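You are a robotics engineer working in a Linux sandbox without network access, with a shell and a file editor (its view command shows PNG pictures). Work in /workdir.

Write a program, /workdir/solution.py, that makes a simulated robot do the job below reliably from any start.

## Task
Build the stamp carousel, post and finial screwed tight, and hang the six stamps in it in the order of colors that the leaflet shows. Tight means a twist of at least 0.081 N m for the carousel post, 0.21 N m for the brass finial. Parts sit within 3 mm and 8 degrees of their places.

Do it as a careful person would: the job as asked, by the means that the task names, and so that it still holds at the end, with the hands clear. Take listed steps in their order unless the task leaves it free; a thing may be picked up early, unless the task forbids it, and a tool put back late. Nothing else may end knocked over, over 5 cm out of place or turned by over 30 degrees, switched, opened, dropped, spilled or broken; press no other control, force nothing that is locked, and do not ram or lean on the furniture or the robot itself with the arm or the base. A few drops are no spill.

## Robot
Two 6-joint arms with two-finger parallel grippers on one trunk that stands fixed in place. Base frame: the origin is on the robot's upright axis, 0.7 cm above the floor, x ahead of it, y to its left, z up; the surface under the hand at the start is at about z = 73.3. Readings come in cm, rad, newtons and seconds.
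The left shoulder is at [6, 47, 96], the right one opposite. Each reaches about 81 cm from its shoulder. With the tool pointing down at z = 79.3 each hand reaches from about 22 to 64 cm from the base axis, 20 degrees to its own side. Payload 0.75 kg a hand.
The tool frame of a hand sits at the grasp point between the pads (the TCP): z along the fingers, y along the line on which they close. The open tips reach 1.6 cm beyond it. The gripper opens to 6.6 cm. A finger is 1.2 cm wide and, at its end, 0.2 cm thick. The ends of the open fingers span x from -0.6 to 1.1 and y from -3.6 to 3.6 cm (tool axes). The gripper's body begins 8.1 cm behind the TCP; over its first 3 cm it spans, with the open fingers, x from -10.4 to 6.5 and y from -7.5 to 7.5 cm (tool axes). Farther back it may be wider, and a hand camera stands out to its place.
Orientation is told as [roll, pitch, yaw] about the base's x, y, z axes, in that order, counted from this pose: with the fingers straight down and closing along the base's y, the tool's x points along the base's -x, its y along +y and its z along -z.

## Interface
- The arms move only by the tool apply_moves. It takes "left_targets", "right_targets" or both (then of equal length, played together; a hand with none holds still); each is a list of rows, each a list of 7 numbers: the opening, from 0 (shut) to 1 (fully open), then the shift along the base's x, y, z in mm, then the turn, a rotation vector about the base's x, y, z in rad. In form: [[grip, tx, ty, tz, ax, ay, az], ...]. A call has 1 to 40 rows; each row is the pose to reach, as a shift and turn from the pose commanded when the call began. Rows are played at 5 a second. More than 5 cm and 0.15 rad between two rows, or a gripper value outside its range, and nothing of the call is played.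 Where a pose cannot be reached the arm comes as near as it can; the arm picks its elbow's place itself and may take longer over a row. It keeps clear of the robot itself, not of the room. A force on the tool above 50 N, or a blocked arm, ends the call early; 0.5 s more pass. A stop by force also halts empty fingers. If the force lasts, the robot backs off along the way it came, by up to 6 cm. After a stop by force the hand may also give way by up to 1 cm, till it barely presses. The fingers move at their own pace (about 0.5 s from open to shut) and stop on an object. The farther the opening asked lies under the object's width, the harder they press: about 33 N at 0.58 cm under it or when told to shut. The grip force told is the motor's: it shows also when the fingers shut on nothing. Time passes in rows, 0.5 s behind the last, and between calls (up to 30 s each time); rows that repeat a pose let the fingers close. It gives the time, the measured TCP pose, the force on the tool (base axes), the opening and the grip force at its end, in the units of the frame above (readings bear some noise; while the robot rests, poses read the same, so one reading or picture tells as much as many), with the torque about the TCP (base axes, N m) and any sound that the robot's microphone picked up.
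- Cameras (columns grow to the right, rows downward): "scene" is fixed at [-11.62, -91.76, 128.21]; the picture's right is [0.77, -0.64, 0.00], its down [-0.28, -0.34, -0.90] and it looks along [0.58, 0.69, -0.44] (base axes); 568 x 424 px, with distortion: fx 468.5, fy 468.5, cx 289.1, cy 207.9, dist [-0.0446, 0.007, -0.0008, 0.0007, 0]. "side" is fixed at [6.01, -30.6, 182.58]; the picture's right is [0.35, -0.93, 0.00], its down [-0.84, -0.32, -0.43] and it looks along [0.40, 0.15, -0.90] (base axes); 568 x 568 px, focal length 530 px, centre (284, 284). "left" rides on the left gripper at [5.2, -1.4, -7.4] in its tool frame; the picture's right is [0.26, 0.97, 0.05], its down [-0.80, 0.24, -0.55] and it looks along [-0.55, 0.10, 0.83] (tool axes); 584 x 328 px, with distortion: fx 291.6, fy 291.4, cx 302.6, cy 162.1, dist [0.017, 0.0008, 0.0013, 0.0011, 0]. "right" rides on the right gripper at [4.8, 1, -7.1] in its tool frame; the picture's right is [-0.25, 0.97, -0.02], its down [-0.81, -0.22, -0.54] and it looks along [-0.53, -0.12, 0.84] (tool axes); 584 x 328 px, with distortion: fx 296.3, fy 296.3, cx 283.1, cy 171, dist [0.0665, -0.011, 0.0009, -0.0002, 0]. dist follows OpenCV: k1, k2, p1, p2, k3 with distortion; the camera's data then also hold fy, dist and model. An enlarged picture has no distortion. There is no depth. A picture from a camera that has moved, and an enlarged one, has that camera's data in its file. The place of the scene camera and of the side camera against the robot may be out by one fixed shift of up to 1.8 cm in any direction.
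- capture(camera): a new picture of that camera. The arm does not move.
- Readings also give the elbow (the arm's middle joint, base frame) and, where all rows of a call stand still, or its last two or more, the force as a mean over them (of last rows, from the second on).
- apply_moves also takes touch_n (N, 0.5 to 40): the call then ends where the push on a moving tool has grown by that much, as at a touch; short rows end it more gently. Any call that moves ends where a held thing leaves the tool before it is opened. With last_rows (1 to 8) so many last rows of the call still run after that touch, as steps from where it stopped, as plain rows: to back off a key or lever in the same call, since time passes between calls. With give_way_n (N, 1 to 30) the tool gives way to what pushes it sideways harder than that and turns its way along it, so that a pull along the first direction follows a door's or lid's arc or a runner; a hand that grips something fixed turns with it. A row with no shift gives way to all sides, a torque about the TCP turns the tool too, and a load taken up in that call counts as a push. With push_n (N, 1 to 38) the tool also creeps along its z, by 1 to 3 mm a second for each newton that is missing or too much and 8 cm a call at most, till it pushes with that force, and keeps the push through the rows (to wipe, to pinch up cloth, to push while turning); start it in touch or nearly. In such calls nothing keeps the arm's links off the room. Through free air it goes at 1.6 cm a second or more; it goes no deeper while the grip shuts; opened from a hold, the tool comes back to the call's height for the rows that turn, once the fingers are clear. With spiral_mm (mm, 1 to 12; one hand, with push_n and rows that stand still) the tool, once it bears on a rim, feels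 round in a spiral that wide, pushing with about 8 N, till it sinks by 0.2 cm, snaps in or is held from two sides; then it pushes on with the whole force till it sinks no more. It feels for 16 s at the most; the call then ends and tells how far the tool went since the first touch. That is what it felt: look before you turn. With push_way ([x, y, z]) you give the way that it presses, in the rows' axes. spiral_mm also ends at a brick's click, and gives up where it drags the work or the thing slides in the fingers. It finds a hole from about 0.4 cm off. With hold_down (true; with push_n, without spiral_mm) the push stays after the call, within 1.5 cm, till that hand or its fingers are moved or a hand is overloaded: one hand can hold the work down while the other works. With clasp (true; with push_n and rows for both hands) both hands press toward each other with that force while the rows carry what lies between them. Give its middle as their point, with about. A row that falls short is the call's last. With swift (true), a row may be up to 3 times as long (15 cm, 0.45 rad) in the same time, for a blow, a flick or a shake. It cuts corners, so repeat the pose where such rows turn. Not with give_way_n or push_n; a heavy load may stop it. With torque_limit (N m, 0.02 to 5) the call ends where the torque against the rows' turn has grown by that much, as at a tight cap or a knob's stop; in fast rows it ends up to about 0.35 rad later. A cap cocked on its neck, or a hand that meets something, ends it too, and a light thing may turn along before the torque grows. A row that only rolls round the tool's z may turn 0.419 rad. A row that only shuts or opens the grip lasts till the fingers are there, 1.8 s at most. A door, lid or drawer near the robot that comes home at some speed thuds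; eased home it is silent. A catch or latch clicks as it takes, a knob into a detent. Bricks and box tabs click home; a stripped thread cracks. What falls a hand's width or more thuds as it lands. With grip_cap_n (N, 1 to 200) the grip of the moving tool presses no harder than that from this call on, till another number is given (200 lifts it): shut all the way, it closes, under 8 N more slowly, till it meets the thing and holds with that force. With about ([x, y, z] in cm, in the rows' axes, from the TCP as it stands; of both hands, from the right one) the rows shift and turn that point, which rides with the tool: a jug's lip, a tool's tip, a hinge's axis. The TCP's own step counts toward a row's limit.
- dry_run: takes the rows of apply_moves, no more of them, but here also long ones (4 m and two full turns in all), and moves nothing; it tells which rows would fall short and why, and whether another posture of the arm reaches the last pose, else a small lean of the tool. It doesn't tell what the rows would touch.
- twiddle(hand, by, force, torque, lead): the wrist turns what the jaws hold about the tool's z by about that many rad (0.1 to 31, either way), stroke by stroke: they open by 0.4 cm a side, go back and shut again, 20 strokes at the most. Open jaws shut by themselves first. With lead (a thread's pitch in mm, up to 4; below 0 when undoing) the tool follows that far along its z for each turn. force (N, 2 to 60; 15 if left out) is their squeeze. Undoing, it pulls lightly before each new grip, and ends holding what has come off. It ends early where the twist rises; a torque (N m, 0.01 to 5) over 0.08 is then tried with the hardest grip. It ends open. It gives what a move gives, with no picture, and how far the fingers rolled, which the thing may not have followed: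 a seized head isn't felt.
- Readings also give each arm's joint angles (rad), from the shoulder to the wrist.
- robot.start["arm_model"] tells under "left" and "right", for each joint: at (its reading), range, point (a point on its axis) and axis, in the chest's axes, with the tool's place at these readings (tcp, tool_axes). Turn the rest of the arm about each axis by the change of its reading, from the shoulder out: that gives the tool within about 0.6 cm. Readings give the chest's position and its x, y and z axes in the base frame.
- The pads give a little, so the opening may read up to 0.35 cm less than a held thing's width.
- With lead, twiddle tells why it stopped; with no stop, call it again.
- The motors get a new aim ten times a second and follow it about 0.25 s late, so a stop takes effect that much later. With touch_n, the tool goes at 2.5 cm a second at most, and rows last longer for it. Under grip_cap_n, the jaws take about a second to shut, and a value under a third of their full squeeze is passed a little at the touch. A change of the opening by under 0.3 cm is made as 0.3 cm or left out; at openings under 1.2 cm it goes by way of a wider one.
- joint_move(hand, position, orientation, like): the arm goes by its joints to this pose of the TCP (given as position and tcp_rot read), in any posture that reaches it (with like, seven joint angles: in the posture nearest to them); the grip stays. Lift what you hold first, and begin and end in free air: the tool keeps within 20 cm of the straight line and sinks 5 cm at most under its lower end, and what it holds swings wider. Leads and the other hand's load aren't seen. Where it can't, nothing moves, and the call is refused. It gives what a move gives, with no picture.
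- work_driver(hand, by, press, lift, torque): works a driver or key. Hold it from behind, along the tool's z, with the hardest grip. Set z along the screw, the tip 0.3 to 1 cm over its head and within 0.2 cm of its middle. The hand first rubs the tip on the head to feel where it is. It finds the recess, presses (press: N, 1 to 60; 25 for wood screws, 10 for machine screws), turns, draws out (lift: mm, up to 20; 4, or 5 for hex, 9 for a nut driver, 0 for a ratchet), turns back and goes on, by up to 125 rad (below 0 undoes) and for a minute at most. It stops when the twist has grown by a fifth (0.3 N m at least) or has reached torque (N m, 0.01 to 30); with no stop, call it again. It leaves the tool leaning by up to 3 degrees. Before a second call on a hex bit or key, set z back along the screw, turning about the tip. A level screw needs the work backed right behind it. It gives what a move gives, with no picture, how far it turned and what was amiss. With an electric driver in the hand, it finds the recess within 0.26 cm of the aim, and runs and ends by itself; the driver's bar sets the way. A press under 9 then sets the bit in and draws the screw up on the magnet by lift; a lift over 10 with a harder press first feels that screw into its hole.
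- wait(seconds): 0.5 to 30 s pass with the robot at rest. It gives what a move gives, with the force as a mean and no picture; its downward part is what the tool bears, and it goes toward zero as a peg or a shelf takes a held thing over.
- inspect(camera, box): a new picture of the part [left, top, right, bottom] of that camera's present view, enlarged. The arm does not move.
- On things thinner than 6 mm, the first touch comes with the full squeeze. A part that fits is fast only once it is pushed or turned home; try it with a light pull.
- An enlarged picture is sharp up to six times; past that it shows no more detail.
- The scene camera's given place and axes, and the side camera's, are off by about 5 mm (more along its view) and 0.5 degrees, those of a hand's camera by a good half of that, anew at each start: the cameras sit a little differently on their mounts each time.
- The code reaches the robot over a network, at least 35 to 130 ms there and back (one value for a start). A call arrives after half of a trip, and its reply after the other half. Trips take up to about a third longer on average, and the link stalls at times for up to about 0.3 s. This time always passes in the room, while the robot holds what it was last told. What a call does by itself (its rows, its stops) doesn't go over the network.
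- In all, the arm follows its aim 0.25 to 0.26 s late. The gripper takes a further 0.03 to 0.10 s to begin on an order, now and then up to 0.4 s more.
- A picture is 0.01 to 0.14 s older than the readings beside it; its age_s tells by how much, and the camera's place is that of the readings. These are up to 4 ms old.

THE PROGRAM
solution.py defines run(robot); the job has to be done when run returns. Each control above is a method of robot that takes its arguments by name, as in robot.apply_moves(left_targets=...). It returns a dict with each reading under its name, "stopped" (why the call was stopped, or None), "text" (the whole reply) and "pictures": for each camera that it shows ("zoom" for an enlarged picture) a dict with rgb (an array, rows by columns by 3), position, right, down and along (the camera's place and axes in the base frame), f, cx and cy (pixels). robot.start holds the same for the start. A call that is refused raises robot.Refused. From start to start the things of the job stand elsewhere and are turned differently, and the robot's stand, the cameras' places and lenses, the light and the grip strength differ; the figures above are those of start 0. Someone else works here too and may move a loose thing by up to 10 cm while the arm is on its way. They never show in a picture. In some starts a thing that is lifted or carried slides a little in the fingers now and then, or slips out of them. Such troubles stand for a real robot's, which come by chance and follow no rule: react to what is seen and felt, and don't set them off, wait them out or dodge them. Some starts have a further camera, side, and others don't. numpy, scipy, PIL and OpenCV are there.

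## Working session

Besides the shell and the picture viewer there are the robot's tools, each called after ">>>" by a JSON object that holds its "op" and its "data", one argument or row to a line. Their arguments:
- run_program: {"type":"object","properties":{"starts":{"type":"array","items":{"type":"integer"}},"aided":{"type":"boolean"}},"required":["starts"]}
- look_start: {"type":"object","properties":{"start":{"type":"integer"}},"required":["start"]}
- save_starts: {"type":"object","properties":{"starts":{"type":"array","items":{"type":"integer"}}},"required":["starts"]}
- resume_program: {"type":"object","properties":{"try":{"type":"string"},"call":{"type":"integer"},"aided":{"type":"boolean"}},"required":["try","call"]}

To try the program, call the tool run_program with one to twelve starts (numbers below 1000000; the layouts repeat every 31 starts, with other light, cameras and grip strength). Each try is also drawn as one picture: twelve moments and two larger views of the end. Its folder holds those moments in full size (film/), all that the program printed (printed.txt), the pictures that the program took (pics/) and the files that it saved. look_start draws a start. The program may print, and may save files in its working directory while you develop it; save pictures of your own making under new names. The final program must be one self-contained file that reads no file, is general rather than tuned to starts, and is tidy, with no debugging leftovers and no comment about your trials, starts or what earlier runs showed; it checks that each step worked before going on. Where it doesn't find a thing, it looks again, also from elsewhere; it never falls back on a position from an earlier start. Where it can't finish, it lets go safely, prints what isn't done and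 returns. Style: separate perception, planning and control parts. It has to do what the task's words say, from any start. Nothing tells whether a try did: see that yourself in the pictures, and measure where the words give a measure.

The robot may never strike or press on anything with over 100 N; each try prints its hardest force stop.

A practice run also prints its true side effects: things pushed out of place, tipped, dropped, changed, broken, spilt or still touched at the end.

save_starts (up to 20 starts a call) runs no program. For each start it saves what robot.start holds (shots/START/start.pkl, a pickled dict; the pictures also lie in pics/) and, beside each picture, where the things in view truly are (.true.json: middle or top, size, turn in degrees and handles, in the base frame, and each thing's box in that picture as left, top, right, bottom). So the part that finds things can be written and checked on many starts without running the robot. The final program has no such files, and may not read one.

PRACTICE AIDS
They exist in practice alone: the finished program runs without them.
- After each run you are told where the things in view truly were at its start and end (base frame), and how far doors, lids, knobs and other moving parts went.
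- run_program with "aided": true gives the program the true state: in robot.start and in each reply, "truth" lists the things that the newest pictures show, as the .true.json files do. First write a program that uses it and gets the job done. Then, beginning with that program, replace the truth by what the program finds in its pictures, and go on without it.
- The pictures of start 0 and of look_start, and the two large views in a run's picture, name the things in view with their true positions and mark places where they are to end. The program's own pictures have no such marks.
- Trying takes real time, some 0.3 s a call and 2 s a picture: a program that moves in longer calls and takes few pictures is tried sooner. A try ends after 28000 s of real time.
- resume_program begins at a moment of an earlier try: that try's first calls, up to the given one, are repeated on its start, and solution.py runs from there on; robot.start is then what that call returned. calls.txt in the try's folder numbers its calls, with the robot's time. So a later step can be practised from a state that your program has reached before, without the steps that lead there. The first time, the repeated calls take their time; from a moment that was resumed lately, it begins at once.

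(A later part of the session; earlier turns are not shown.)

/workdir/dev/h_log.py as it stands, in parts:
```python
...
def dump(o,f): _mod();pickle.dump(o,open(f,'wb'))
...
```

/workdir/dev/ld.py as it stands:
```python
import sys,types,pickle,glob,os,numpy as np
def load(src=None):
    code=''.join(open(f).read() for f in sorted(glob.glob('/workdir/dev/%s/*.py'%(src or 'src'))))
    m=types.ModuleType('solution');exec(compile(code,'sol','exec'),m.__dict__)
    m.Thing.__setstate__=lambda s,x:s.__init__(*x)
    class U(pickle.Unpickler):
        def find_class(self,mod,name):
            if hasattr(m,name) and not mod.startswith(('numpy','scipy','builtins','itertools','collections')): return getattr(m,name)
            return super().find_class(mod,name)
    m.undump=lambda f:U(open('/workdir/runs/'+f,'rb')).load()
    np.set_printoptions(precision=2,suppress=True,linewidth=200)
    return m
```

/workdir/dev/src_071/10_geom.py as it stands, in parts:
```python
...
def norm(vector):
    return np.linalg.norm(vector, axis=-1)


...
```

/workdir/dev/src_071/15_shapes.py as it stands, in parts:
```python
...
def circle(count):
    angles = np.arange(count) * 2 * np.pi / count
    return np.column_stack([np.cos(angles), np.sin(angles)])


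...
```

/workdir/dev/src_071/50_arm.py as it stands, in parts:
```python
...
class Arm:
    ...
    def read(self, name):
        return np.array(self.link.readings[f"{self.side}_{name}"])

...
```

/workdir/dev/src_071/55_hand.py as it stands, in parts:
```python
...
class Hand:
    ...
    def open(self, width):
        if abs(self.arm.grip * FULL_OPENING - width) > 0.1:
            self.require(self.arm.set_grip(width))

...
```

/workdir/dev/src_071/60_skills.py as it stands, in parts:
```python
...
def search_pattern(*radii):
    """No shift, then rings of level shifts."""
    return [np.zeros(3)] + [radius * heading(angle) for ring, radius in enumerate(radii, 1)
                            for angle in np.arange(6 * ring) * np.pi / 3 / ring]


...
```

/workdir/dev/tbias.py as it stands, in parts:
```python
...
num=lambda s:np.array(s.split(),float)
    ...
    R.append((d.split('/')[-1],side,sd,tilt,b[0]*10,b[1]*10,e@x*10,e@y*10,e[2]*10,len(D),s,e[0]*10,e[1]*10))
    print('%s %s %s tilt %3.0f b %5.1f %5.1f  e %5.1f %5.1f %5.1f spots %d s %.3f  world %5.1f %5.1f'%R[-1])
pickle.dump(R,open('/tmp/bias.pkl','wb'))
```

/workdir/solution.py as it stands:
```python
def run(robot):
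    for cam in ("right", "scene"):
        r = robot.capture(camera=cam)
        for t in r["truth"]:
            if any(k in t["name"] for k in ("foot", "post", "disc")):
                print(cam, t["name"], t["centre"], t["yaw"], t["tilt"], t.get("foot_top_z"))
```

```bash
cp /workdir/dev/final_071.py /workdir/solution.py; cd /workdir/runs; for f in 045_start77 046_start51 048_start72 048_start73; do echo == $f; f=$f/log.txt; n=$(grep -n 'STEP put the disc' $f | cut -d: -f1); e=$(grep -n 'STEP screw the finial' $f | cut -d: -f1); sed -n "$((n-1))p" $f | cut -c1-150; sed -n "$n,${e}p" $f | awk '/shut/{s=1} s' | awk '/ fit /{if($1==last)next; last=$1} {print}' | grep -v 'in hand' | head -42 | sed 's/ M\[.*//' | cut -c1-150; done
```

```text
== 045_start77
[320]    fit q0.60 s0.9 post p[34.06 -5.58 75.9 ] lean[ 0. -0.] yaw-107 s0.957 d [-0.4  0.3  1.3] vsT [4 0 1] Tyaw 81 tilt 0
[330]    shut -0.05 right p[ 50.63 -42.73  76.28] lean[0.31 0.06] F[6.1 0.3 6.4]
[331]    move err [-1.3 -0.3 -1.5] right p[ 50.5  -42.77  81.13] lean[-0.15  0.06] F[-2.9  0.9 -9.7]
[333]    fit q0.83 s0.4 disc p[ 50.09 -42.75  78.93] lean[ 0.25 -0.02] yaw27 s0.957 d [ 0.1 -0.3 -0.3] vsT [ 3 -1  0] Tyaw -33 tilt 0
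[334]    go right [ 0.98  0.55  1.18  0.    1.41 -0.07] [-0.4 -0.1  0.3]
[335]    move err [-0.6  0.2 -0.1] right p[34.23 -5.21 91.24] lean[ 0.03 -0.07] F[2.6 3.8 3.9]
[337]    fit q0.71 s0.4 disc p[33.98 -5.57 89.03] lean[0.13 0.14] yaw90 s0.957 d [-0.1 -0.   0.1] vsT [4 0 1] Tyaw 30 tilt 0
[338]    move err [-0.4  0.7  0.2] right p[34.25 -5.16 90.56] lean[ 0.14 -0.  ] F[2.3 3.3 5.6]
[341]    settle True 3 [0.6 0.3 0.2]
[342]    move err [1.4 1.3 7.8] right p[34.44 -5.1  90.37] lean[0.43 0.49] F[ 7.1 11.1 17.2]
[343]    move err [-0.6  0.3 -0.2] right p[34.43 -5.2  91.22] lean[-0.06 -0.14] F[-1.8 -2.3 -8.8]
[345]    fit q0.71 s0.4 disc p[34.19 -5.57 89.04] lean[0.21 0.21] yaw91 s0.957 d [ 0.  -0.  -0.1] vsT [ 4 -1  1] Tyaw 30 tilt 0
[346]    move err [-0.1 -0.3  0.3] right p[34.48 -5.26 90.58] lean[-0.04  0.11] F[3.3 4.3 4.9]
[346]    settle True 0 [-0.1 -0.3  0.3]
[347]    move err [1.2 1.3 7.5] right p[34.61 -5.1  90.35] lean[0.25 0.61] F[ 6.8 11.8 16.8]
[348]    move err [-0.4 -0.3 -1.1] right p[34.35 -5.08 91.15] lean[-0.02  0.16] F[ -0.6  -1.8 -10.1]
[350]    fit q0.75 s0.4 disc p[34.15 -5.43 88.96] lean[0.41 0.34] yaw91 s0.957 d [-0.  -0.   0.1] vsT [4 0 0] Tyaw 31 tilt 1
[351]    move err [-0.1  0.8  1.2] right p[34.38 -4.99 90.67] lean[0.24 0.61] F[10.2 15.4  0.7]
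[352]    settle True 1 [-0.   0.3  0.7]
[353]    move err [1.1 1.8 7.5] right p[34.5  -4.89 90.34] lean[0.69 1.08] F[ 7.5  9.6 17.2]
[354]    move err [ 0.1 -0.9 -1.5] right p[34.2  -5.15 91.09] lean[0.19 0.31] F[ -0.9  -2.5 -10.1]
[356]    fit q0.78 s0.4 disc p[33.98 -5.5  88.91] lean[0.54 0.66] yaw91 s0.957 d [-0. -0.  0.] vsT [4 0 1] Tyaw 31 tilt 1
[357]    move err [0.7 0.4 3.3] right p[34.25 -5.03 90.87] lean[0.59 1.01] F[11.5 16.4  0.1]
[360]    settle True 3 [-0.2 -0.3  0.5]
[361]    move err [0.7 1.7 7.5] right p[34.26 -4.9  90.35] lean[0.97 1.57] F[ 5.9 10.6 17.1]
[362]    move err [ 0.1  0.5 -0.9] right p[34.09 -5.19 91.16] lean[0.53 0.91] F[ 0.1  1.6 -8.3]
[364]    fit q0.77 s0.4 disc p[33.84 -5.53 89.03] lean[0.41 0.54] yaw91 s0.957 d [-0. -0.  0.] vsT [4 0 1] Tyaw 31 tilt 1
[365]    move err [ 0.3 -0.1  1.4] right p[34.1  -5.26 90.69] lean[0.85 1.46] F[10.7 17.8  0. ]
[365]    settle True 0 [ 0.3 -0.1  1.4]
[366]    move err [0.9 0.6 7.5] right p[34.17 -5.19 90.35] lean[1.18 2.05] F[ 2.4  4.4 15.1]
[367]    move err [ 0.3  0.2 -2. ] right p[34.2  -5.41 91.04] lean[0.69 1.41] F[-1.4 -1.9 -7.6]
[369]    fit q0.74 s0.4 disc p[33.98 -5.75 88.86] lean[0.33 0.15] yaw91 s0.957 d [ 0. -0.  0.] vsT [4 0 0] Tyaw 31 tilt 0
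[370]    move err [ 1.1 -0.  -0.4] right p[34.27 -5.43 90.51] lean[0.9 1.3] F[2.6 1.7 5.4]
[373]    settle True 3 [-0.   0.6  0.1]
[374]    move err [0.3 0.4 0.8] right p[34.2  -5.39 89.68] lean[1.2  1.59] F[4.5 5.2 6.1]
[375]    move err [0.1 0.3 0.2] right p[34.22 -5.36 89.05] lean[1.1  1.52] F[2.1 4.  5. ]
[376]    move err [-0.1  0.3  0.1] right p[34.19 -5.36 88.41] lean[1.16 1.61] F[4.2 5.2 5.2]
[377]    move err [0.2 0.6 3.5] right p[34.22 -5.33 88.11] lean[1.22 1.71] F[ 4.8  7.7 10.3]
[378]    move err [0.6 1.3 6.6] right p[34.27 -5.26 88.12] lean[1.3  1.86] F[ 2.8  4.3 12. ]
[379]    bear 0 moved [ 0.   0.1 -0.2] right p[34.27 -5.25 88.11] lean[1.36 1.97] F[-2.7 -5.4 -4.9]
[381]    move err [0.1 0.  0.2] right p[34.21 -5.34 91.14] lean[1.38 2.08] F[-0.6 -2.8 -8.8]
[382]    move err [-0.2  0.2  0.2] right p[34.12 -5.43 94.15] lean[1.36 2.1 ] F[-1.  -2.6 -8.4]
[383] STEP screw the finial tight cpu 27
== 046_start51
[320]    fit q0.62 s0.9 post p[35.04 -7.98 75.92] lean[ 0. -0.] yaw-108 s1.044 d [-0.2  0.4  0.6] vsT [-3 -4 -1] Tyaw 75 tilt 0
[332]    shut -0.12 right p[ 55.51 -44.33  76.23] lean[10.83 -3.  ] F[-3.  -0.2  4. ]
[333]    move err [-1.5 -0.8 -4.2] right p[ 55.36 -44.4   80.81] lean[10.11 -2.95] F[ -2.4   0.8 -10.6]
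[335]    fit q0.89 s0.5 disc p[ 55.17 -44.32  78.33] lean[ 1.04 -0.1 ] yaw0 s1.044 d [-0.1  0.  -0.6] vsT [-7 -4 -4] Tyaw 60 tilt 0
[336]    go right [ 0.94  0.35  1.48 -0.04  1.11  0.17] [-1.4  1.2  1.6]
[337]    move err [-1.8  1.3  0.5] right p[35.02 -7.74 92.83] lean[8.16 8.31] F[1.2 3.4 6.1]
[339]    fit q0.83 s0.5 disc p[34.86 -7.87 90.31] lean[ 0.2  -0.13] yaw60 s1.044 d [-0. -0.  0.] vsT [-3 -4 -2] Tyaw 121 tilt 1
[340]    move err [-0.4  0.3  0.6] right p[35.15 -7.85 92.14] lean[8.15 8.31] F[2.1 2.7 6.7]
[340]    settle True 0 [-0.4  0.3  0.6]
[341]    move err [0.9 0.8 5.8] right p[35.28 -7.8  91.71] lean[8.4 8.6] F[ 2.1  6.  15.2]
[342]    move err [ 0.6 -1.2 -3.1] right p[35.44 -7.99 92.47] lean[7.84 7.88] F[ -1.   -0.4 -10.5]
[344]    fit q0.82 s0.5 disc p[35.2  -8.23 89.97] lean[3.31 3.32] yaw60 s1.044 d [-0.4 -0.4  0.3] vsT [-4 -5 -1] Tyaw 121 tilt 4
[345]    move err [ 1.  -0.5 -1.6] right p[35.44 -7.98 91.9 ] lean[10.79 10.7 ] F[14.4 16.8 -1.9]
[346]    settle True 1 [-0.3 -0.1  0. ]
[347]    move err [0.7 1.1 6.4] right p[35.41 -7.81 91.75] lean[11.57 11.86] F[ 4.5  7.9 16.6]
[348]    move err [ 0.5 -0.6 -2. ] right p[35.29 -7.81 92.56] lean[10.91 10.87] F[ -1.1  -2.  -10.4]
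[350]    fit q0.83 s0.5 disc p[35.08 -8.01 90.1 ] lean[3.22 3.33] yaw61 s1.044 d [-0.3 -0.3  0.3] vsT [-4 -5 -1] Tyaw 121 tilt 4
[351]    move err [ 0.2 -1.  -2.3] right p[35.21 -7.9  91.82] lean[13.52 13.76] F[12.4 16.3 -1.5]
[353]    settle True 2 [ 0.2  0.6 -0.2]
[354]    move err [0.6 2.9 6.6] right p[35.24 -7.51 91.75] lean[14.17 14.57] F[ 2.3  6.9 16.2]
[355]    move err [ 0.3 -0.4 -2.5] right p[35.02 -7.85 92.5 ] lean[13.67 13.57] F[  0.3  -0.7 -10.4]
[357]    fit q0.88 s0.5 disc p[34.88 -7.96 90.  ] lean[1.73 1.99] yaw61 s1.044 d [-0.2 -0.1  0.1] vsT [-4 -4 -2] Tyaw 121 tilt 2
[358]    move err [ 0.2  0.4 -0.4] right p[34.98 -7.8  92.  ] lean[14.92 15.42] F[11.1 16.4 -2.1]
[358]    settle True 0 [ 0.2  0.4 -0.4]
[359]    move err [0.9 1.6 6.5] right p[35.05 -7.67 91.74] lean[15.63 16.06] F[ 2.7  4.9 14.4]
[360]    move err [-0.2 -0.2 -2.6] right p[34.84 -8.02 92.48] lean[15.05 15.28] F[ -0.4   0.3 -11.3]
[362]    fit q0.85 s0.5 disc p[34.76 -8.03 90.08] lean[1.54 1.49] yaw61 s1.044 d [-0.1 -0.2  0.1] vsT [-3 -5 -1] Tyaw 122 tilt 2
[363]    move err [ 0.7 -0.9  0.1] right p[34.9  -8.12 92.04] lean[16.31 16.63] F[12.8 15.5 -1.2]
[369]    settle True 6 [ 0.3 -0.2 -0.1]
[370]    move err [0.7 1.2 6.7] right p[34.9  -7.9  91.74] lean[16.78 17.49] F[-0.1 -0.4 11.1]
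[371]    move err [-0.2 -1.  -1.6] right p[34.91 -8.3  92.57] lean[16.3  16.49] F[ -0.4  -0.2 -11.5]
[373]    fit q0.82 s0.5 disc p[34.91 -8.33 90.1 ] lean[0.17 0.24] yaw61 s1.044 d [ 0. -0.  0.] vsT [-4 -4 -2] Tyaw 121 tilt 1
[374]    move err [ 0.9 -0.9  2.6] right p[35.03 -8.29 92.29] lean[16.61 16.86] F[1.7 3.1 6.4]
[375]    settle True 1 [ 0.2 -0.2  0.4]
[376]    move err [0.8 0.4 3.2] right p[35.01 -8.16 91.4 ] lean[16.63 16.97] F[2.7 2.8 6.1]
[377]    move err [0.2 0.1 2.3] right p[35.04 -8.14 90.98] lean[16.5  16.95] F[1.4 1.7 4.8]
[378]    move err [0.5 0.6 6. ] right p[35.07 -8.09 90.93] lean[16.61 17.13] F[ 0.6  0.5 11.7]
[379]    move err [1.  0.3 6.3] right p[35.03 -8.07 90.91] lean[16.69 17.05] F[ 2.2  3.2 14. ]
[380]    move err [-0.5  1.8  6.6] right p[35.03 -8.09 90.92] lean[16.61 17.2 ] F[4.3 9.6 9.2]
[381]    move err [-0.1 -0.7  6.5] right p[35.01 -8.04 90.92] lean[16.69 17.2 ] F[-12.3 -17.7   5.3]
[382]    move err [1.1 2.2 6.6] right p[35.01 -8.09 90.93] lean[16.87 17.39] F[ 8.9 14.2  2.3]
[383]    move err [-0.8  0.1  6.7] right p[35.14 -8.04 90.94] lean[16.6  17.28] F[-14.6 -18.7   4.2]
[384]    move err [2.  0.6 6.4] right p[34.98 -8.06 90.93] lean[17.18 17.11] F[11.1 12.1  1.4]
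== 048_start72
[332]    fit q0.64 s0.9 post p[35.75 -6.89 76.67] lean[0. 0.] yaw-106 s0.914 d [-1.   0.2  0.7] vsT [-1  3 -1] Tyaw -58 tilt 0
[343]    shut -0.12 right p[ 44.15 -39.33  77.03] lean[0.2  0.19] F[5.4 0.6 4.9]
[344]    move err [-0.3 -0.8 -2.3] right p[ 44.12 -39.41  81.8 ] lean[-0.06  0.24] F[ -0.9   0.2 -10.2]
[346]    fit q0.91 s0.4 disc p[ 43.85 -39.5   79.75] lean[ 0.17 -0.1 ] yaw26 s0.914 d [ 0.2 -0.2  0. ] vsT [ 2  3 -1] Tyaw 85 tilt 0
[347]    go right [0.93 0.54 1.19 0.   1.4  0.14] [-2.5 -1.7 -0.2]
[348]    move err [-1.3 -0.1  0.5] right p[35.86 -6.69 91.41] lean[0.08 0.08] F[-0.4  0.   3.6]
[350]    fit q0.82 s0.4 disc p[35.69 -6.88 89.35] lean[-0.05 -0.07] yaw60 s0.914 d [-0. -0.  0.] vsT [ 0  3 -1] Tyaw 120 tilt 0
[351]    move err [-0.8  0.3  1.5] right p[35.91 -6.64 90.8 ] lean[0.19 0.21] F[1.9 3.  6.5]
[359]    settle False 8 [-0.6 -0.1  0.2]
[360]    move err [0.1 1.7 7.4] right p[36.   -6.51 90.44] lean[0.24 0.7 ] F[ 7.5  9.1 18.2]
[361]    move err [ 1.  -0.6 -1.3] right p[36.29 -6.74 91.22] lean[ 0.01 -0.01] F[-0.3 -0.5 -9.8]
[363]    fit q0.78 s0.4 disc p[36.09 -6.98 89.19] lean[0.57 0.65] yaw60 s0.914 d [-0.  -0.1  0.1] vsT [ 0  2 -1] Tyaw 120 tilt 1
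[364]    move err [ 1.5 -1.3 -1.6] right p[36.33 -6.81 90.48] lean[0.48 0.27] F[13.5 17.9 -1.1]
[371]    settle True 7 [ 0.4  0.2 -0.6]
[372]    move err [0.9 1.8 7.7] right p[36.27 -6.5  90.47] lean[1.21 1.38] F[ 9.  10.7 18.5]
[373]    move err [-1.1 -0.9 -1.9] right p[35.97 -6.6  91.15] lean[0.65 0.65] F[  1.1  -0.1 -10. ]
[375]    fit q0.83 s0.4 disc p[35.79 -6.79 89.18] lean[0.87 0.68] yaw60 s0.914 d [-0.1 -0.   0.1] vsT [ 0  2 -1] Tyaw 120 tilt 1
[376]    move err [-0.4 -0.3 -0.3] right p[36.02 -6.55 90.61] lean[1.25 1.35] F[13.5 18.2 -1.3]
[377]    settle True 1 [ 0.1 -0.3 -0.2]
[378]    move err [1.7 1.6 7.6] right p[36.23 -6.36 90.45] lean[2.13 2.02] F[ 6.6  8.4 17.1]
[379]    move err [ 0.2 -0.8 -2.3] right p[35.89 -6.6  91.11] lean[1.61 1.42] F[ 1.  -0.3 -9. ]
[381]    fit q0.85 s0.4 disc p[35.76 -6.82 89.1 ] lean[0.67 0.81] yaw61 s0.914 d [-0.  -0.   0.1] vsT [ 0  3 -1] Tyaw 120 tilt 1
[382]    move err [-0.8  0.4  0.6] right p[35.77 -6.49 90.7 ] lean[2.05 1.94] F[11.8 14.  -1.9]
[383]    settle True 1 [-0.2  0.5 -0.5]
[384]    move err [1.  1.9 7.4] right p[35.95 -6.35 90.42] lean[2.73 2.56] F[ 7.7  9.6 16.8]
[385]    move err [-1.1  0.3 -1.5] right p[35.64 -6.68 91.19] lean[2.3  2.26] F[ 0.   0.2 -8.8]
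[387]    fit q0.87 s0.4 disc p[35.5  -6.85 89.2 ] lean[0.12 0.12] yaw61 s0.914 d [-0. -0.  0.] vsT [ 0  2 -1] Tyaw 120 tilt 0
[388]    move err [-0.6 -0.1  1.2] right p[35.69 -6.72 90.75] lean[2.39 2.63] F[1.8 3.9 5.3]
[388]    settle True 0 [-0.6 -0.1  1.2]
[389]    move err [0.8 0.3 7.7] right p[35.83 -6.68 90.45] lean[2.53 2.97] F[-1.9 -1.2 12.2]
[390]    move err [-0.3 -0.7 -1.5] right p[35.81 -6.96 91.18] lean[2.29 2.42] F[-0.7  0.5 -9.1]
[392]    fit q0.88 s0.4 disc p[35.64 -7.15 89.15] lean[0.15 0.01] yaw61 s0.914 d [0. 0. 0.] vsT [-1  2 -1] Tyaw 120 tilt 0
[393]    move err [ 0.6 -0.8  0.4] right p[35.91 -6.96 90.68] lean[2.19 2.2 ] F[-1.9 -2.9  3.5]
[394]    settle True 1 [ 0.6  0.1 -0.4]
[395]    move err [ 0.7 -0.3  0.5] right p[35.91 -6.91 89.73] lean[2.52 2.52] F[-4.3 -4.9  2.1]
[396]    move err [ 0.1 -0.   1.4] right p[35.92 -6.92 89.22] lean[2.41 2.39] F[0.4 1.2 3.3]
[397]    move err [0.9 0.5 1.1] right p[36.   -6.86 88.68] lean[2.52 2.52] F[0.4 2.8 5.5]
[398]    move err [0.7 0.7 3. ] right p[35.99 -6.85 88.33] lean[2.4  2.55] F[0.9 1.9 7.6]
[399]    move err [1.2 1.6 6.4] right p[36.03 -6.76 88.32] lean[2.63 2.81] F[ 5.2  7.7 14.4]
[400]    bear 0 moved [ 1.3  1.  -0.2] right p[36.16 -6.66 88.31] lean[2.81 3.03] F[ 3.4  5.9 -3.7]
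[402]    move err [ 0.7 -0.6 -1. ] right p[36.15 -6.8  91.2 ] lean[3.18 3.47] F[-0.1  1.2 -8.8]
[403]    move err [ 0.2 -0.7  0.1] right p[36.01 -7.05 94.2 ] lean[3.18 3.46] F[ 0.5 -0.1 -9.3]
[404] STEP screw the finial tight cpu 28
== 048_start73
[306]    fit q0.66 s0.9 post p[39.31 -9.35 76.  ] lean[-0. -0.] yaw-114 s0.932 d [ 0.8  0.1 -0.1] vsT [-4  2 -1] Tyaw -76 tilt 0
[316]    shut -0.08 right p[ 58.58 -27.97  76.72] lean[10.87  3.67] F[-10.8  -4.4   2.8]
[317]    move err [1.1 0.9 1.8] right p[ 58.69 -27.87  81.9 ] lean[11.1   3.89] F[12.1  3.4 -6.2]
[319]    fit q0.86 s0.5 disc p[ 58.37 -27.96  79.54] lean[0.15 0.04] yaw19 s0.932 d [ 0.5  0.5 -0.4] vsT [-5  0  0] Tyaw 20 tilt 0
[320]    go right [ 0.83  0.41  1.42  0.05  1.11 -0.24] [-0.3  1.5  1.5]
[321]    move err [-0.5  1.1  0.3] right p[39.32 -9.06 91.32] lean[5.83 9.98] F[2.9 2.2 5.6]
[323]    fit q0.74 s0.5 disc p[39.19 -9.24 88.91] lean[ 0.09 -0.  ] yaw60 s0.932 d [-0. -0.  0.] vsT [-5  1  0] Tyaw 60 tilt 0
[324]    move err [-0.6  1.3 -0.2] right p[39.32 -9.04 90.57] lean[ 5.91 10.  ] F[3.3 3.7 5.7]
[326]    settle True 2 [0.1 0.  0.1]
[327]    move err [1.9 1.7 7.3] right p[39.56 -9.   90.37] lean[ 6.35 10.47] F[ 6.2  7.8 17.5]
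[328]    move err [-0.1 -0.3 -1. ] right p[39.57 -9.2  91.19] lean[5.98 9.78] F[-1.8 -1.2 -8.6]
[330]    fit q0.81 s0.5 disc p[39.4  -9.42 88.86] lean[0.11 0.39] yaw60 s0.932 d [-0. -0.  0.] vsT [-5  1 -1] Tyaw 60 tilt 0
[331]    move err [ 1.3 -0.2  0.1] right p[39.7 -9.2 90.6] lean[ 6.02 10.  ] F[2.5 2.5 5.3]
[335]    settle True 4 [-0.   0.   0.3]
[336]    move err [1.6 2.3 7.2] right p[39.73 -8.94 90.37] lean[ 6.71 10.4 ] F[ 5.1  6.7 16.6]
[337]    move err [-0.2 -0.1 -0.2] right p[39.46 -9.01 91.27] lean[6.18 9.8 ] F[ 0.  -2.1 -9.2]
[339]    fit q0.80 s0.5 disc p[39.32 -9.21 88.95] lean[0.02 0.43] yaw59 s0.932 d [-0. -0.  0.] vsT [-5  1 -1] Tyaw 59 tilt 0
[340]    move err [-0.6  0.7 -0.4] right p[39.42 -8.93 90.55] lean[ 6.11 10.1 ] F[2.2 1.7 4.5]
[343]    settle True 3 [ 0.4 -0.4 -0.3]
[344]    move err [ 0.9 -0.2  0.2] right p[39.56 -9.02 89.66] lean[ 6.35 10.29] F[1.8 2.9 5.2]
[345]    move err [1.5 1.2 6. ] right p[39.71 -8.89 89.62] lean[ 6.73 10.84] F[ 3.8  5.5 13.1]
[346]    move err [1.5 0.5 0.7] right p[39.62 -8.92 89.03] lean[ 6.38 10.46] F[3.3 3.  6.2]
[347]    move err [0.8 0.6 1.1] right p[39.56 -8.91 88.49] lean[ 6.59 10.39] F[3.2 2.7 4.9]
[348]    move err [1.  0.7 3.5] right p[39.58 -8.89 88.19] lean[ 6.63 10.56] F[ 7.5  6.9 13.1]
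[349]    move err [1.4 1.2 6.5] right p[39.62 -8.85 88.18] lean[ 6.8  10.72] F[ 6.5  5.6 15.2]
[350]    bear 0 moved [0.3 0.6 0.6] right p[39.66 -8.79 88.24] lean[ 6.87 10.89] F[-4.3 -7.1 -7.5]
[352]    move err [-1.2  0.4  0.4] right p[39.14 -9.28 91.22] lean[ 6.85 11.05] F[-1.7 -0.8 -8.8]
[353]    move err [ 0.4 -0.9  0.7] right p[38.82 -9.95 94.21] lean[ 6.82 11.09] F[-0.9  0.  -7.6]
[354] STEP screw the finial tight cpu 28
```

```bash
cd /workdir/dev; sed -n '/^class Scene/,$p' src/35_scene.py | head -330
```

```text
class Scene:
    """What is known of the table and of the things that are not in a hand. `mounted` things make up the carousel."""

    def __init__(self, leaflet):
        self.things, self.mounted = {"leaflet": leaflet}, ["foot"]
        self.table, self.scale = leaflet.skin[:, 2].min(), None
        self.spots = self.room = None
        self.last_seen, self.first_views = {}, []

    @property
    def next_part(self):
        return next((name for name in PARTS if name not in self.mounted), None)

    @property
    def hung(self):
        return [self.things[name] for name in self.mounted if name in COLOURS]

    def others(self, *names):
        return [thing for name, thing in self.things.items() if name not in names]

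    def obstacles(self, *without):
        return np.vstack([thing.skin for thing in self.others(*without)])

    def peril(self, points):
        """By how much points are nearer to the table's edge than is safe for a thing that may fall."""
        borders = ConvexHull(self.spots[self.room > 4, :2]).equations
        return np.maximum(0, 9 + (points[..., :2] @ borders[:, :2].T + borders[:, 2]).max(axis=-1))

    def put(self, thing):
        """Notes a thing's pose. What is mounted moves as one, but a screwed part may run along its thread."""
        if thing.name in self.mounted and thing.name in self.things:
            motion = thing.pose @ np.linalg.inv(self.things[thing.name].pose)
            motion[2, 3] *= thing.name not in SCREWS
            for name in self.mounted:
                self.things[name] = self.things[name].at(motion @ self.things[name].pose)
        self.things[thing.name] = self.last_seen[thing.name] = thing
        return thing

    def take(self, name):
        """Takes a thing out of the scene."""
        self.mounted = [other for other in self.mounted if other != name]
        return self.things.pop(name)

    def mount(self, name):
        """Makes a thing a part of the carousel."""
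        thing = straightened(self.take(name))
        if name in PARTS:
            self.shift_carousel(thing.middle - self.things["foot"].middle)
        self.things[name] = thing
        self.mounted.append(name)

    def measure(self, name, views, spread):
        """Fits a thing afresh near where it is thought to be."""
        fit = refit(self.things[name], views, spread, self.others(name))
        if not fit.convincing:
            raise Trouble(f"{fit.thing} is not where it was seen")
        return self.put(fit.thing)

    def measure_carousel(self, views, level):
        if "disc" in self.mounted:
            return self.measure("disc", views, freedom(level, 0.5 * level, yaw=0.2 * level))
        return self.measure("foot", views, freedom(level, 0.3 * level))

    def shift_carousel(self, shift):
        self.put(self.things["foot"].at(shifted(self.things["foot"].pose, shift * [1, 1, 0])))

    def turn_disc(self, angle):
        self.put(self.things["disc"].at(turned(self.things["disc"].pose, angle * UP)))

    def match_stamps(self, views, angles):
        """Turns the carousel to where the hung stamps are seen: by the best of some angles, and then finely."""
        centre, others = self.things["disc"].level(-0.5), self.others(*COLOURS)

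        def fits(angle):
            stamps = [stamp.at(turned(stamp.pose, angle * UP, centre)) for stamp in self.hung]
            return [Fit(stamp, views, freedom(0.15, 0.1), others, count=70).solve()
                    for stamp in stamps if knob_colour(stamp, views, others) == stamp.name]

        self.turn_disc(max(angles, key=lambda angle: sum(fit.evidence for fit in fits(angle)) - 0.1 * bool(angle)))
        rests = [turn_onto(self.things[fit.thing.name].middle - centre, fit.thing.middle - centre)[2]
                 for fit in fits(0.0) if fit.convincing]
        self.turn_disc(np.median([0.0, *rests]))

    def follow_turn(self, view, angle):
        """Finds the carousel again after it was turned by roughly this angle."""
        self.turn_disc(angle)
        self.measure_carousel([view], 0.4)
        self.match_stamps([view], 0.06 * np.arange(-12, 13))
        self.measure_carousel([view], 0.2)

    def stud_top(self, name):
        """The top of the thread that the post or the finial goes on."""
        if name == "post":
            return self.things["foot"].level(SHAPES["foot"].height)
        return self.things["disc"].level(SHAPES["post"].height - POST_SHOULDER)

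    def seat(self, number):
        """The pose of a stamp that hangs in a seat of the disc, with its y axis outward. Seats count clockwise."""
        disc = self.things["disc"]
        angle = -number * np.pi / 3
        return upright(disc.points(SEAT_RADIUS * heading(angle) + (PLATE_TOP - KNOB_UNDERSIDE) * UP),
                       azimuth(disc.pose[:3, 0]) + angle - np.pi / 2)

    def seat_for(self, stamp, number):
        """That one of a seat's two poses which is nearer to a stamp's."""
        seat = self.seat(number)
        return turned(seat, np.pi * UP * (seat[:3, 0] @ stamp.pose[:3, 0] < 0))

    def slot_of(self, thing):
        """The number of the seat in whose slot a thing hangs; None if it is elsewhere."""
        gaps = [norm(thing.level(0) - self.seat(number)[:3, 3]) for number in range(6) if "disc" in self.mounted]
        return int(np.argmin(gaps)) if min(gaps, default=np.inf) < 2.5 else None

    def sits_well(self, name, number):
        """Whether a stamp is well within what is allowed; most so outward, where the slot does not hold it."""
        stamp = self.things[name]
        seated = stamp.at(self.seat_for(stamp, number))
        offset = (stamp.level(KNOB_UNDERSIDE) - seated.level(KNOB_UNDERSIDE)) @ self.seat(number)[:3, :3]
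        return (norm(offset[:2]) < 0.75 * ALLOWED_SHIFT and offset[1] < 0.48 * ALLOWED_SHIFT
                and abs(offset[2]) < ALLOWED_SHIFT
                and norm(rotation_vector(stamp.pose @ inverse(seated.pose))) < 0.75 * ALLOWED_TURN)

    def review(self, name, number, view):
        """Sees how a stamp sits in its seat; only if it sits well does it count as a part of the carousel."""
        self.measure_carousel([view], 0.4)
        if len(self.hung) > 2:      # their knobs hide the slots, which otherwise show how the disc is turned
            self.match_stamps([view], 0.06 * np.arange(-3, 4))
            self.measure_carousel([view], 0.2)
        stamp = self.take(name)
        seat = self.seat_for(stamp, number)
        stamp = stamp.at(shifted(seat, (stamp.level(0) - seat[:3, 3]) * [1, 1, 0]))
        self.put(stamp.at(turned(stamp.pose, block_turn(view, stamp, self.others()) * UP)))
        with contextlib.suppress(Trouble):
            self.measure(name, [view], freedom(0.15, 0.05))
            if self.sits_well(name, number):
                self.mount(name)


class Survey:
    """Finds the carousel and the loose things in pictures from high over the table, and notes them in the scene."""

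    PLAIN = 0.45        # evidence with which a fit is taken at once; fainter ones get what is left over
    FAINT = {"disc": 0.37, "stamp": 0.31, "post": 0.29, "finial": 0.37}
    OFF_TABLE = 13.5    # the peril of places beyond the table's edge

    def __init__(self, scene, views):
        self.scene, self.views = scene, views
        self.search = Search(views, scene.table, [scene.things["leaflet"]])

    def run(self, thorough):
        """Returns the names of what is not seen. If thorough, it seeks things in odd places and poses, too."""
        scene = self.scene
        if not self._find_carousel():
            return ["foot"]
        loose = [Thing(name, scene.scale) for name in PARTS + COLOURS if name not in scene.mounted]
        scene.things = {name: scene.things[name] for name in ["leaflet", *scene.mounted]}
        self.search = search = Search(self.views, scene.table, scene.others())
        found, fits = [], {}
        for kind in self.FAINT:
            wanted = [thing for thing in loose if thing.kind == kind]
            if wanted:
                fits[kind] = self._candidates(wanted, thorough)
                found += search.accept(fits[kind], self.PLAIN)
        for kind, own in fits.items():
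            found += search.accept(own, self.FAINT[kind] + 0.05 * (not thorough))
        for thing in found:
            self._note(thing)
        scene.spots, scene.room = search.flat_ground(scene.things["foot"])
        return [thing.name for thing in loose if thing.name not in scene.things]

    def _candidates(self, wanted, thorough):
        """Fits over the table for some things of one kind. Those of stamps are named by their colour."""
        scene, kind = self.scene, wanted[0].kind
        usual, odd = {"disc": (self._discs, self._odd_discs), "stamp": (self._stamps, self._odd_stamps),
                      "post": (self._posts, self._odd_posts), "finial": (self._finials, self._odd_finials)}[kind]
        fits = [self.search.fit_near(scene.last_seen[own.name]) for own in wanted if own.name in scene.last_seen]
        fits += usual(*wanted)
        if thorough:
            fits += [fit for fit in odd(*wanted) if fit.evidence > self.FAINT[kind] and self._is_new(fit)]
        if kind == "stamp":
            for fit in fits:
                fit.thing.name = knob_colour(fit.thing, self.views, self.search.known)
        return [fit for fit in fits if scene.spots is None or scene.peril(fit.thing.middle) < self.OFF_TABLE]

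    def _is_new(self, fit):
        """Whether the edges that a fit lies on were not yet there before the work began."""
        before = Fit(fit.thing, self.scene.first_views, freedom(0.2, 0.2), count=70).solve((1.0, 0.2))
        return before.quality < 0.65 * fit.quality

    def _true_end_up(self, finial):
        """The pose of a finial that stands on one of its ends: a dark spot on top is its bore."""
        half = finial.shape.height * finial.scale / 2 * UP
        others = [other for other in self.search.known if other is not finial]
        spot, ring = (colour_at(finial.middle + half + lathe((radius, 0))[0], self.views, others).sum()
                      for radius in (0.12, 0.7))
        return turned(make_pose(finial.middle - half), [np.pi * (spot < 0.6 * ring), 0, 0], finial.middle)

    def _note(self, thing):
        scene, name = self.scene, thing.name
        on_end = name == "finial" and abs(thing.pose[2, 2]) > 0.92
        thing = scene.put(thing.at(self._true_end_up(thing)) if on_end else thing)
        if name in SCREWS and lean(thing.pose) < 0.25:
            scene.put(straightened(thing))
            if name == scene.next_part and norm(thing.level(0.3) - scene.stud_top(name)) < 0.7:
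                scene.mount(name)

    def _find_carousel(self):
        scene, search = self.scene, self.search
        if scene.next_part == "disc" and "disc" not in scene.things:
            fit = search.best_fit(Thing("disc", scene.scale), scene.things["post"].level(POST_SHOULDER), DISC_TURNS,
                                  freedom(0.5, 0.2, yaw=0.15))
            if fit.evidence > 0.42:
                scene.mount(scene.put(fit.thing).name)
        thing, poses, spread, spots, least = Thing("foot"), [np.eye(4)], freedom(0.8, 0.6, size=0.05), [], 0.58
        if scene.scale:
            thing, least = (scene.things["disc"], 0.3) if "disc" in scene.mounted else (scene.things["foot"], 0.42)
            spots = [np.r_[thing.pose[:2, 3], scene.table]]
            poses = [turned(shifted(thing.pose, -spots[0]), yaw * UP) for yaw in np.linspace(-0.4, 0.4, 5)]
            spread = freedom(0.8, 0.2, yaw=0.1)
        spots += search.dark_spots(poses[0][2, 3] + 0.6, 3)
        for found in search.accept([search.best_fit(thing, spot, poses, spread) for spot in spots], least):
            scene.scale = scene.put(found).scale
            scene.table = scene.things["foot"].pose[2, 3]
            if "disc" in scene.mounted:     # the disc alone looks the same after a sixth of a turn
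                scene.match_stamps(self.views, np.arange(6) * np.pi / 3)
            return True
        return False

    def _discs(self, disc):
        return [self.search.best_fit(disc, spot + 0.4 * UP, DISC_TURNS, freedom(0.8, 0.4, 0.04, 0.15))
                for spot in self.search.dark_spots(0.7, 3)]

    def _odd_discs(self, disc):
        return [self.search.best_fit(disc, spot + 0.9 * UP, DISC_TURNS, freedom(1.2, 0.8, 0.15, 0.15))
                for spot in self.search.dark_spots(0.7, 3)]

    def _by_knobs(self, stamps, height, poses, spread):
        """Fits of a stamp at the spots where a knob seems to be."""
        stamp = stamps[0]
        middle = stamp.at(poses[0]).level(KNOB_MIDDLE) + height * UP
        knob = Thing("knob", stamp.scale, make_pose(middle - KNOB_MIDDLE * stamp.scale * UP))
        return [self.search.best_fit(stamp, spot + height * UP, poses, spread)
                for spot in self.search.spots_like(knob, len(stamps) + 2)]

    def _stamps(self, *stamps):
        return (self._by_knobs(stamps, 0.3, yawed(np.eye(4), 4, np.pi), freedom(0.3, 0.4, yaw=0.35))
                + self._by_knobs(stamps, 0.3, yawed(lying(stamps[0]), 12), freedom(0.4, 0.3, 0.03, 0.25)))

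    def _odd_stamps(self, *stamps):
        askew = [pose for tilt, roll in ((1.25, 0), (1.8, 0), (1.75, np.pi / 2))
                 for pose in yawed(resting(stamps[0], tilt, roll), 12)]
        fits = self._by_knobs(stamps, 1.2, yawed(np.eye(4), 4, np.pi), freedom(0.4, 0.4, 0.15, 0.35))
        for poses in (askew, askew[::-1]):
            fits += self._by_knobs(stamps, 0.3, poses, freedom(0.5, 0.5, 0.15, 0.25))
        if "disc" in self.scene.mounted:
            fits += [self.search.best_fit(stamps[0], 0.6 * seat[:3, 1], [seat], freedom(0.5, 0.15, 0.03, 0.2))
                     for seat in map(self.scene.seat, range(6))]
        return fits

    def _on_its_stud(self, part):
        if part.name != self.scene.next_part:
            return []
        return [self.search.fit_near(part.at(make_pose(self.scene.stud_top(part.name) - 0.3 * UP)))]

    def _posts(self, post):
        return self.search.fits_for(post, [make_pose(0.4 * UP)], freedom(0.3, 0.4), 3)

    def _odd_posts(self, post):
        fits = self._on_its_stud(post)
        for pose in yawed(shifted(lying(post), 0.3 * UP), 18, np.pi):
            fits += self.search.fits_for(post, yawed(pose, 2), freedom(0.5, 0.3, 0.04, 0.08), 2)
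        return fits

    def _finials(self, finial):
        return self.search.fits_for(finial, [make_pose(0.4 * UP)], freedom(0.3, 0.4, 0.25), 3)

    def _tumbled_finials(self, finial, height):
        poses = [make_pose(height * UP), shifted(resting(finial, np.pi), height * UP)]
        fits = self.search.fits_for(finial, poses, freedom(0.3, 0.4, 0.25), 3)
        for pose in yawed(shifted(lying(finial), height * UP), 6, np.pi):
            fits += self.search.fits_for(finial, yawed(pose, 2), freedom(0.3, 0.4, 0.05, 0.25), 2)
        return fits

    def _odd_finials(self, finial):
        fits = self._on_its_stud(finial) + self._tumbled_finials(finial, 0.4)
        if "disc" in self.scene.mounted:
            plate = self.scene.things["disc"].level(PLATE_TOP)
            fits += [fit for fit in self._tumbled_finials(finial, plate[2] - self.scene.table)
                     if norm(fit.thing.middle - plate) < DISC_RADIUS]
        return fits
```

```bash
cd /workdir/dev; python3 - <<'E'
s=open('tbias.py').read()
s=s.replace("    print('%s %s %s tilt","""    pat=search_pattern(.2,.4);S=[]
    for k,n in enumerate(sorted(D)):
        l=next(l for l in L[i:j] if 'settle' in l and int(l[1:l.index(']')])>n)
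        o=pat[k]*10+num(l[l.rindex('[')+1:-1]);S.append((o@x,o@y,k==len(D)-1))
    T.append((b[:2]*10,np.array([e@x,e@y])*10,np.array(S),tilt))
    0 and print('%s %s %s tilt""").replace("R=[]","R=[];T=[]")
s+='''
pickle.dump(T,open('/tmp/spots.pkl','wb'))
from scipy.optimize import minimize
g=np.random.default_rng(0).normal(size=(1500,2))
def nll(p,truth=False):
    t=0
    for b,e,S,tilt in T:
        c=np.array([p[0]+p[2]*b[0],p[1]])+g*abs(p[3:5])
        if truth: c=np.array(p[:2])+e*p[2]+g*abs(p[3:5])
        d=norm(S[None,:,:2]-c[:,None]);h=1/(1+np.exp((d-p[5])/.15))
        t-=np.log(np.prod(np.where(S[:,2]>0,h,1-h),1).mean()+1e-9)
    return t
for tr_ in (False,True):
    r=minimize(nll,[.8,0,1,.5,.5,1.5],args=(tr_,),method='Nelder-Mead');print(r.x,r.fun)
import cv2
im=np.full((700,1400,3),255,np.uint8)
for k in (0,1):
  cx=350+700*k
  for r_ in (1,2,3): cv2.circle(im,(cx,350),80*r_,(200,200,200))
  for b,e,S,tilt in T:
    for x,y,h in S:
        p=np.array([x,y])-(e if k else [1.2*b[0],0]);cv2.circle(im,(int(cx+80*p[0]),int(350-80*p[1])),4,(0,160,0) if h else (0,0,255),-1)
cv2.imwrite('/workdir/view/spots.png',im)
'''
exec(s)
E
```

```text
[ 0.25 -0.38  0.77  0.77  0.61  1.69] 55.84434279338731
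[ 0.16 -0.39  0.29  0.8   0.58  1.69] 57.18212544385413
```

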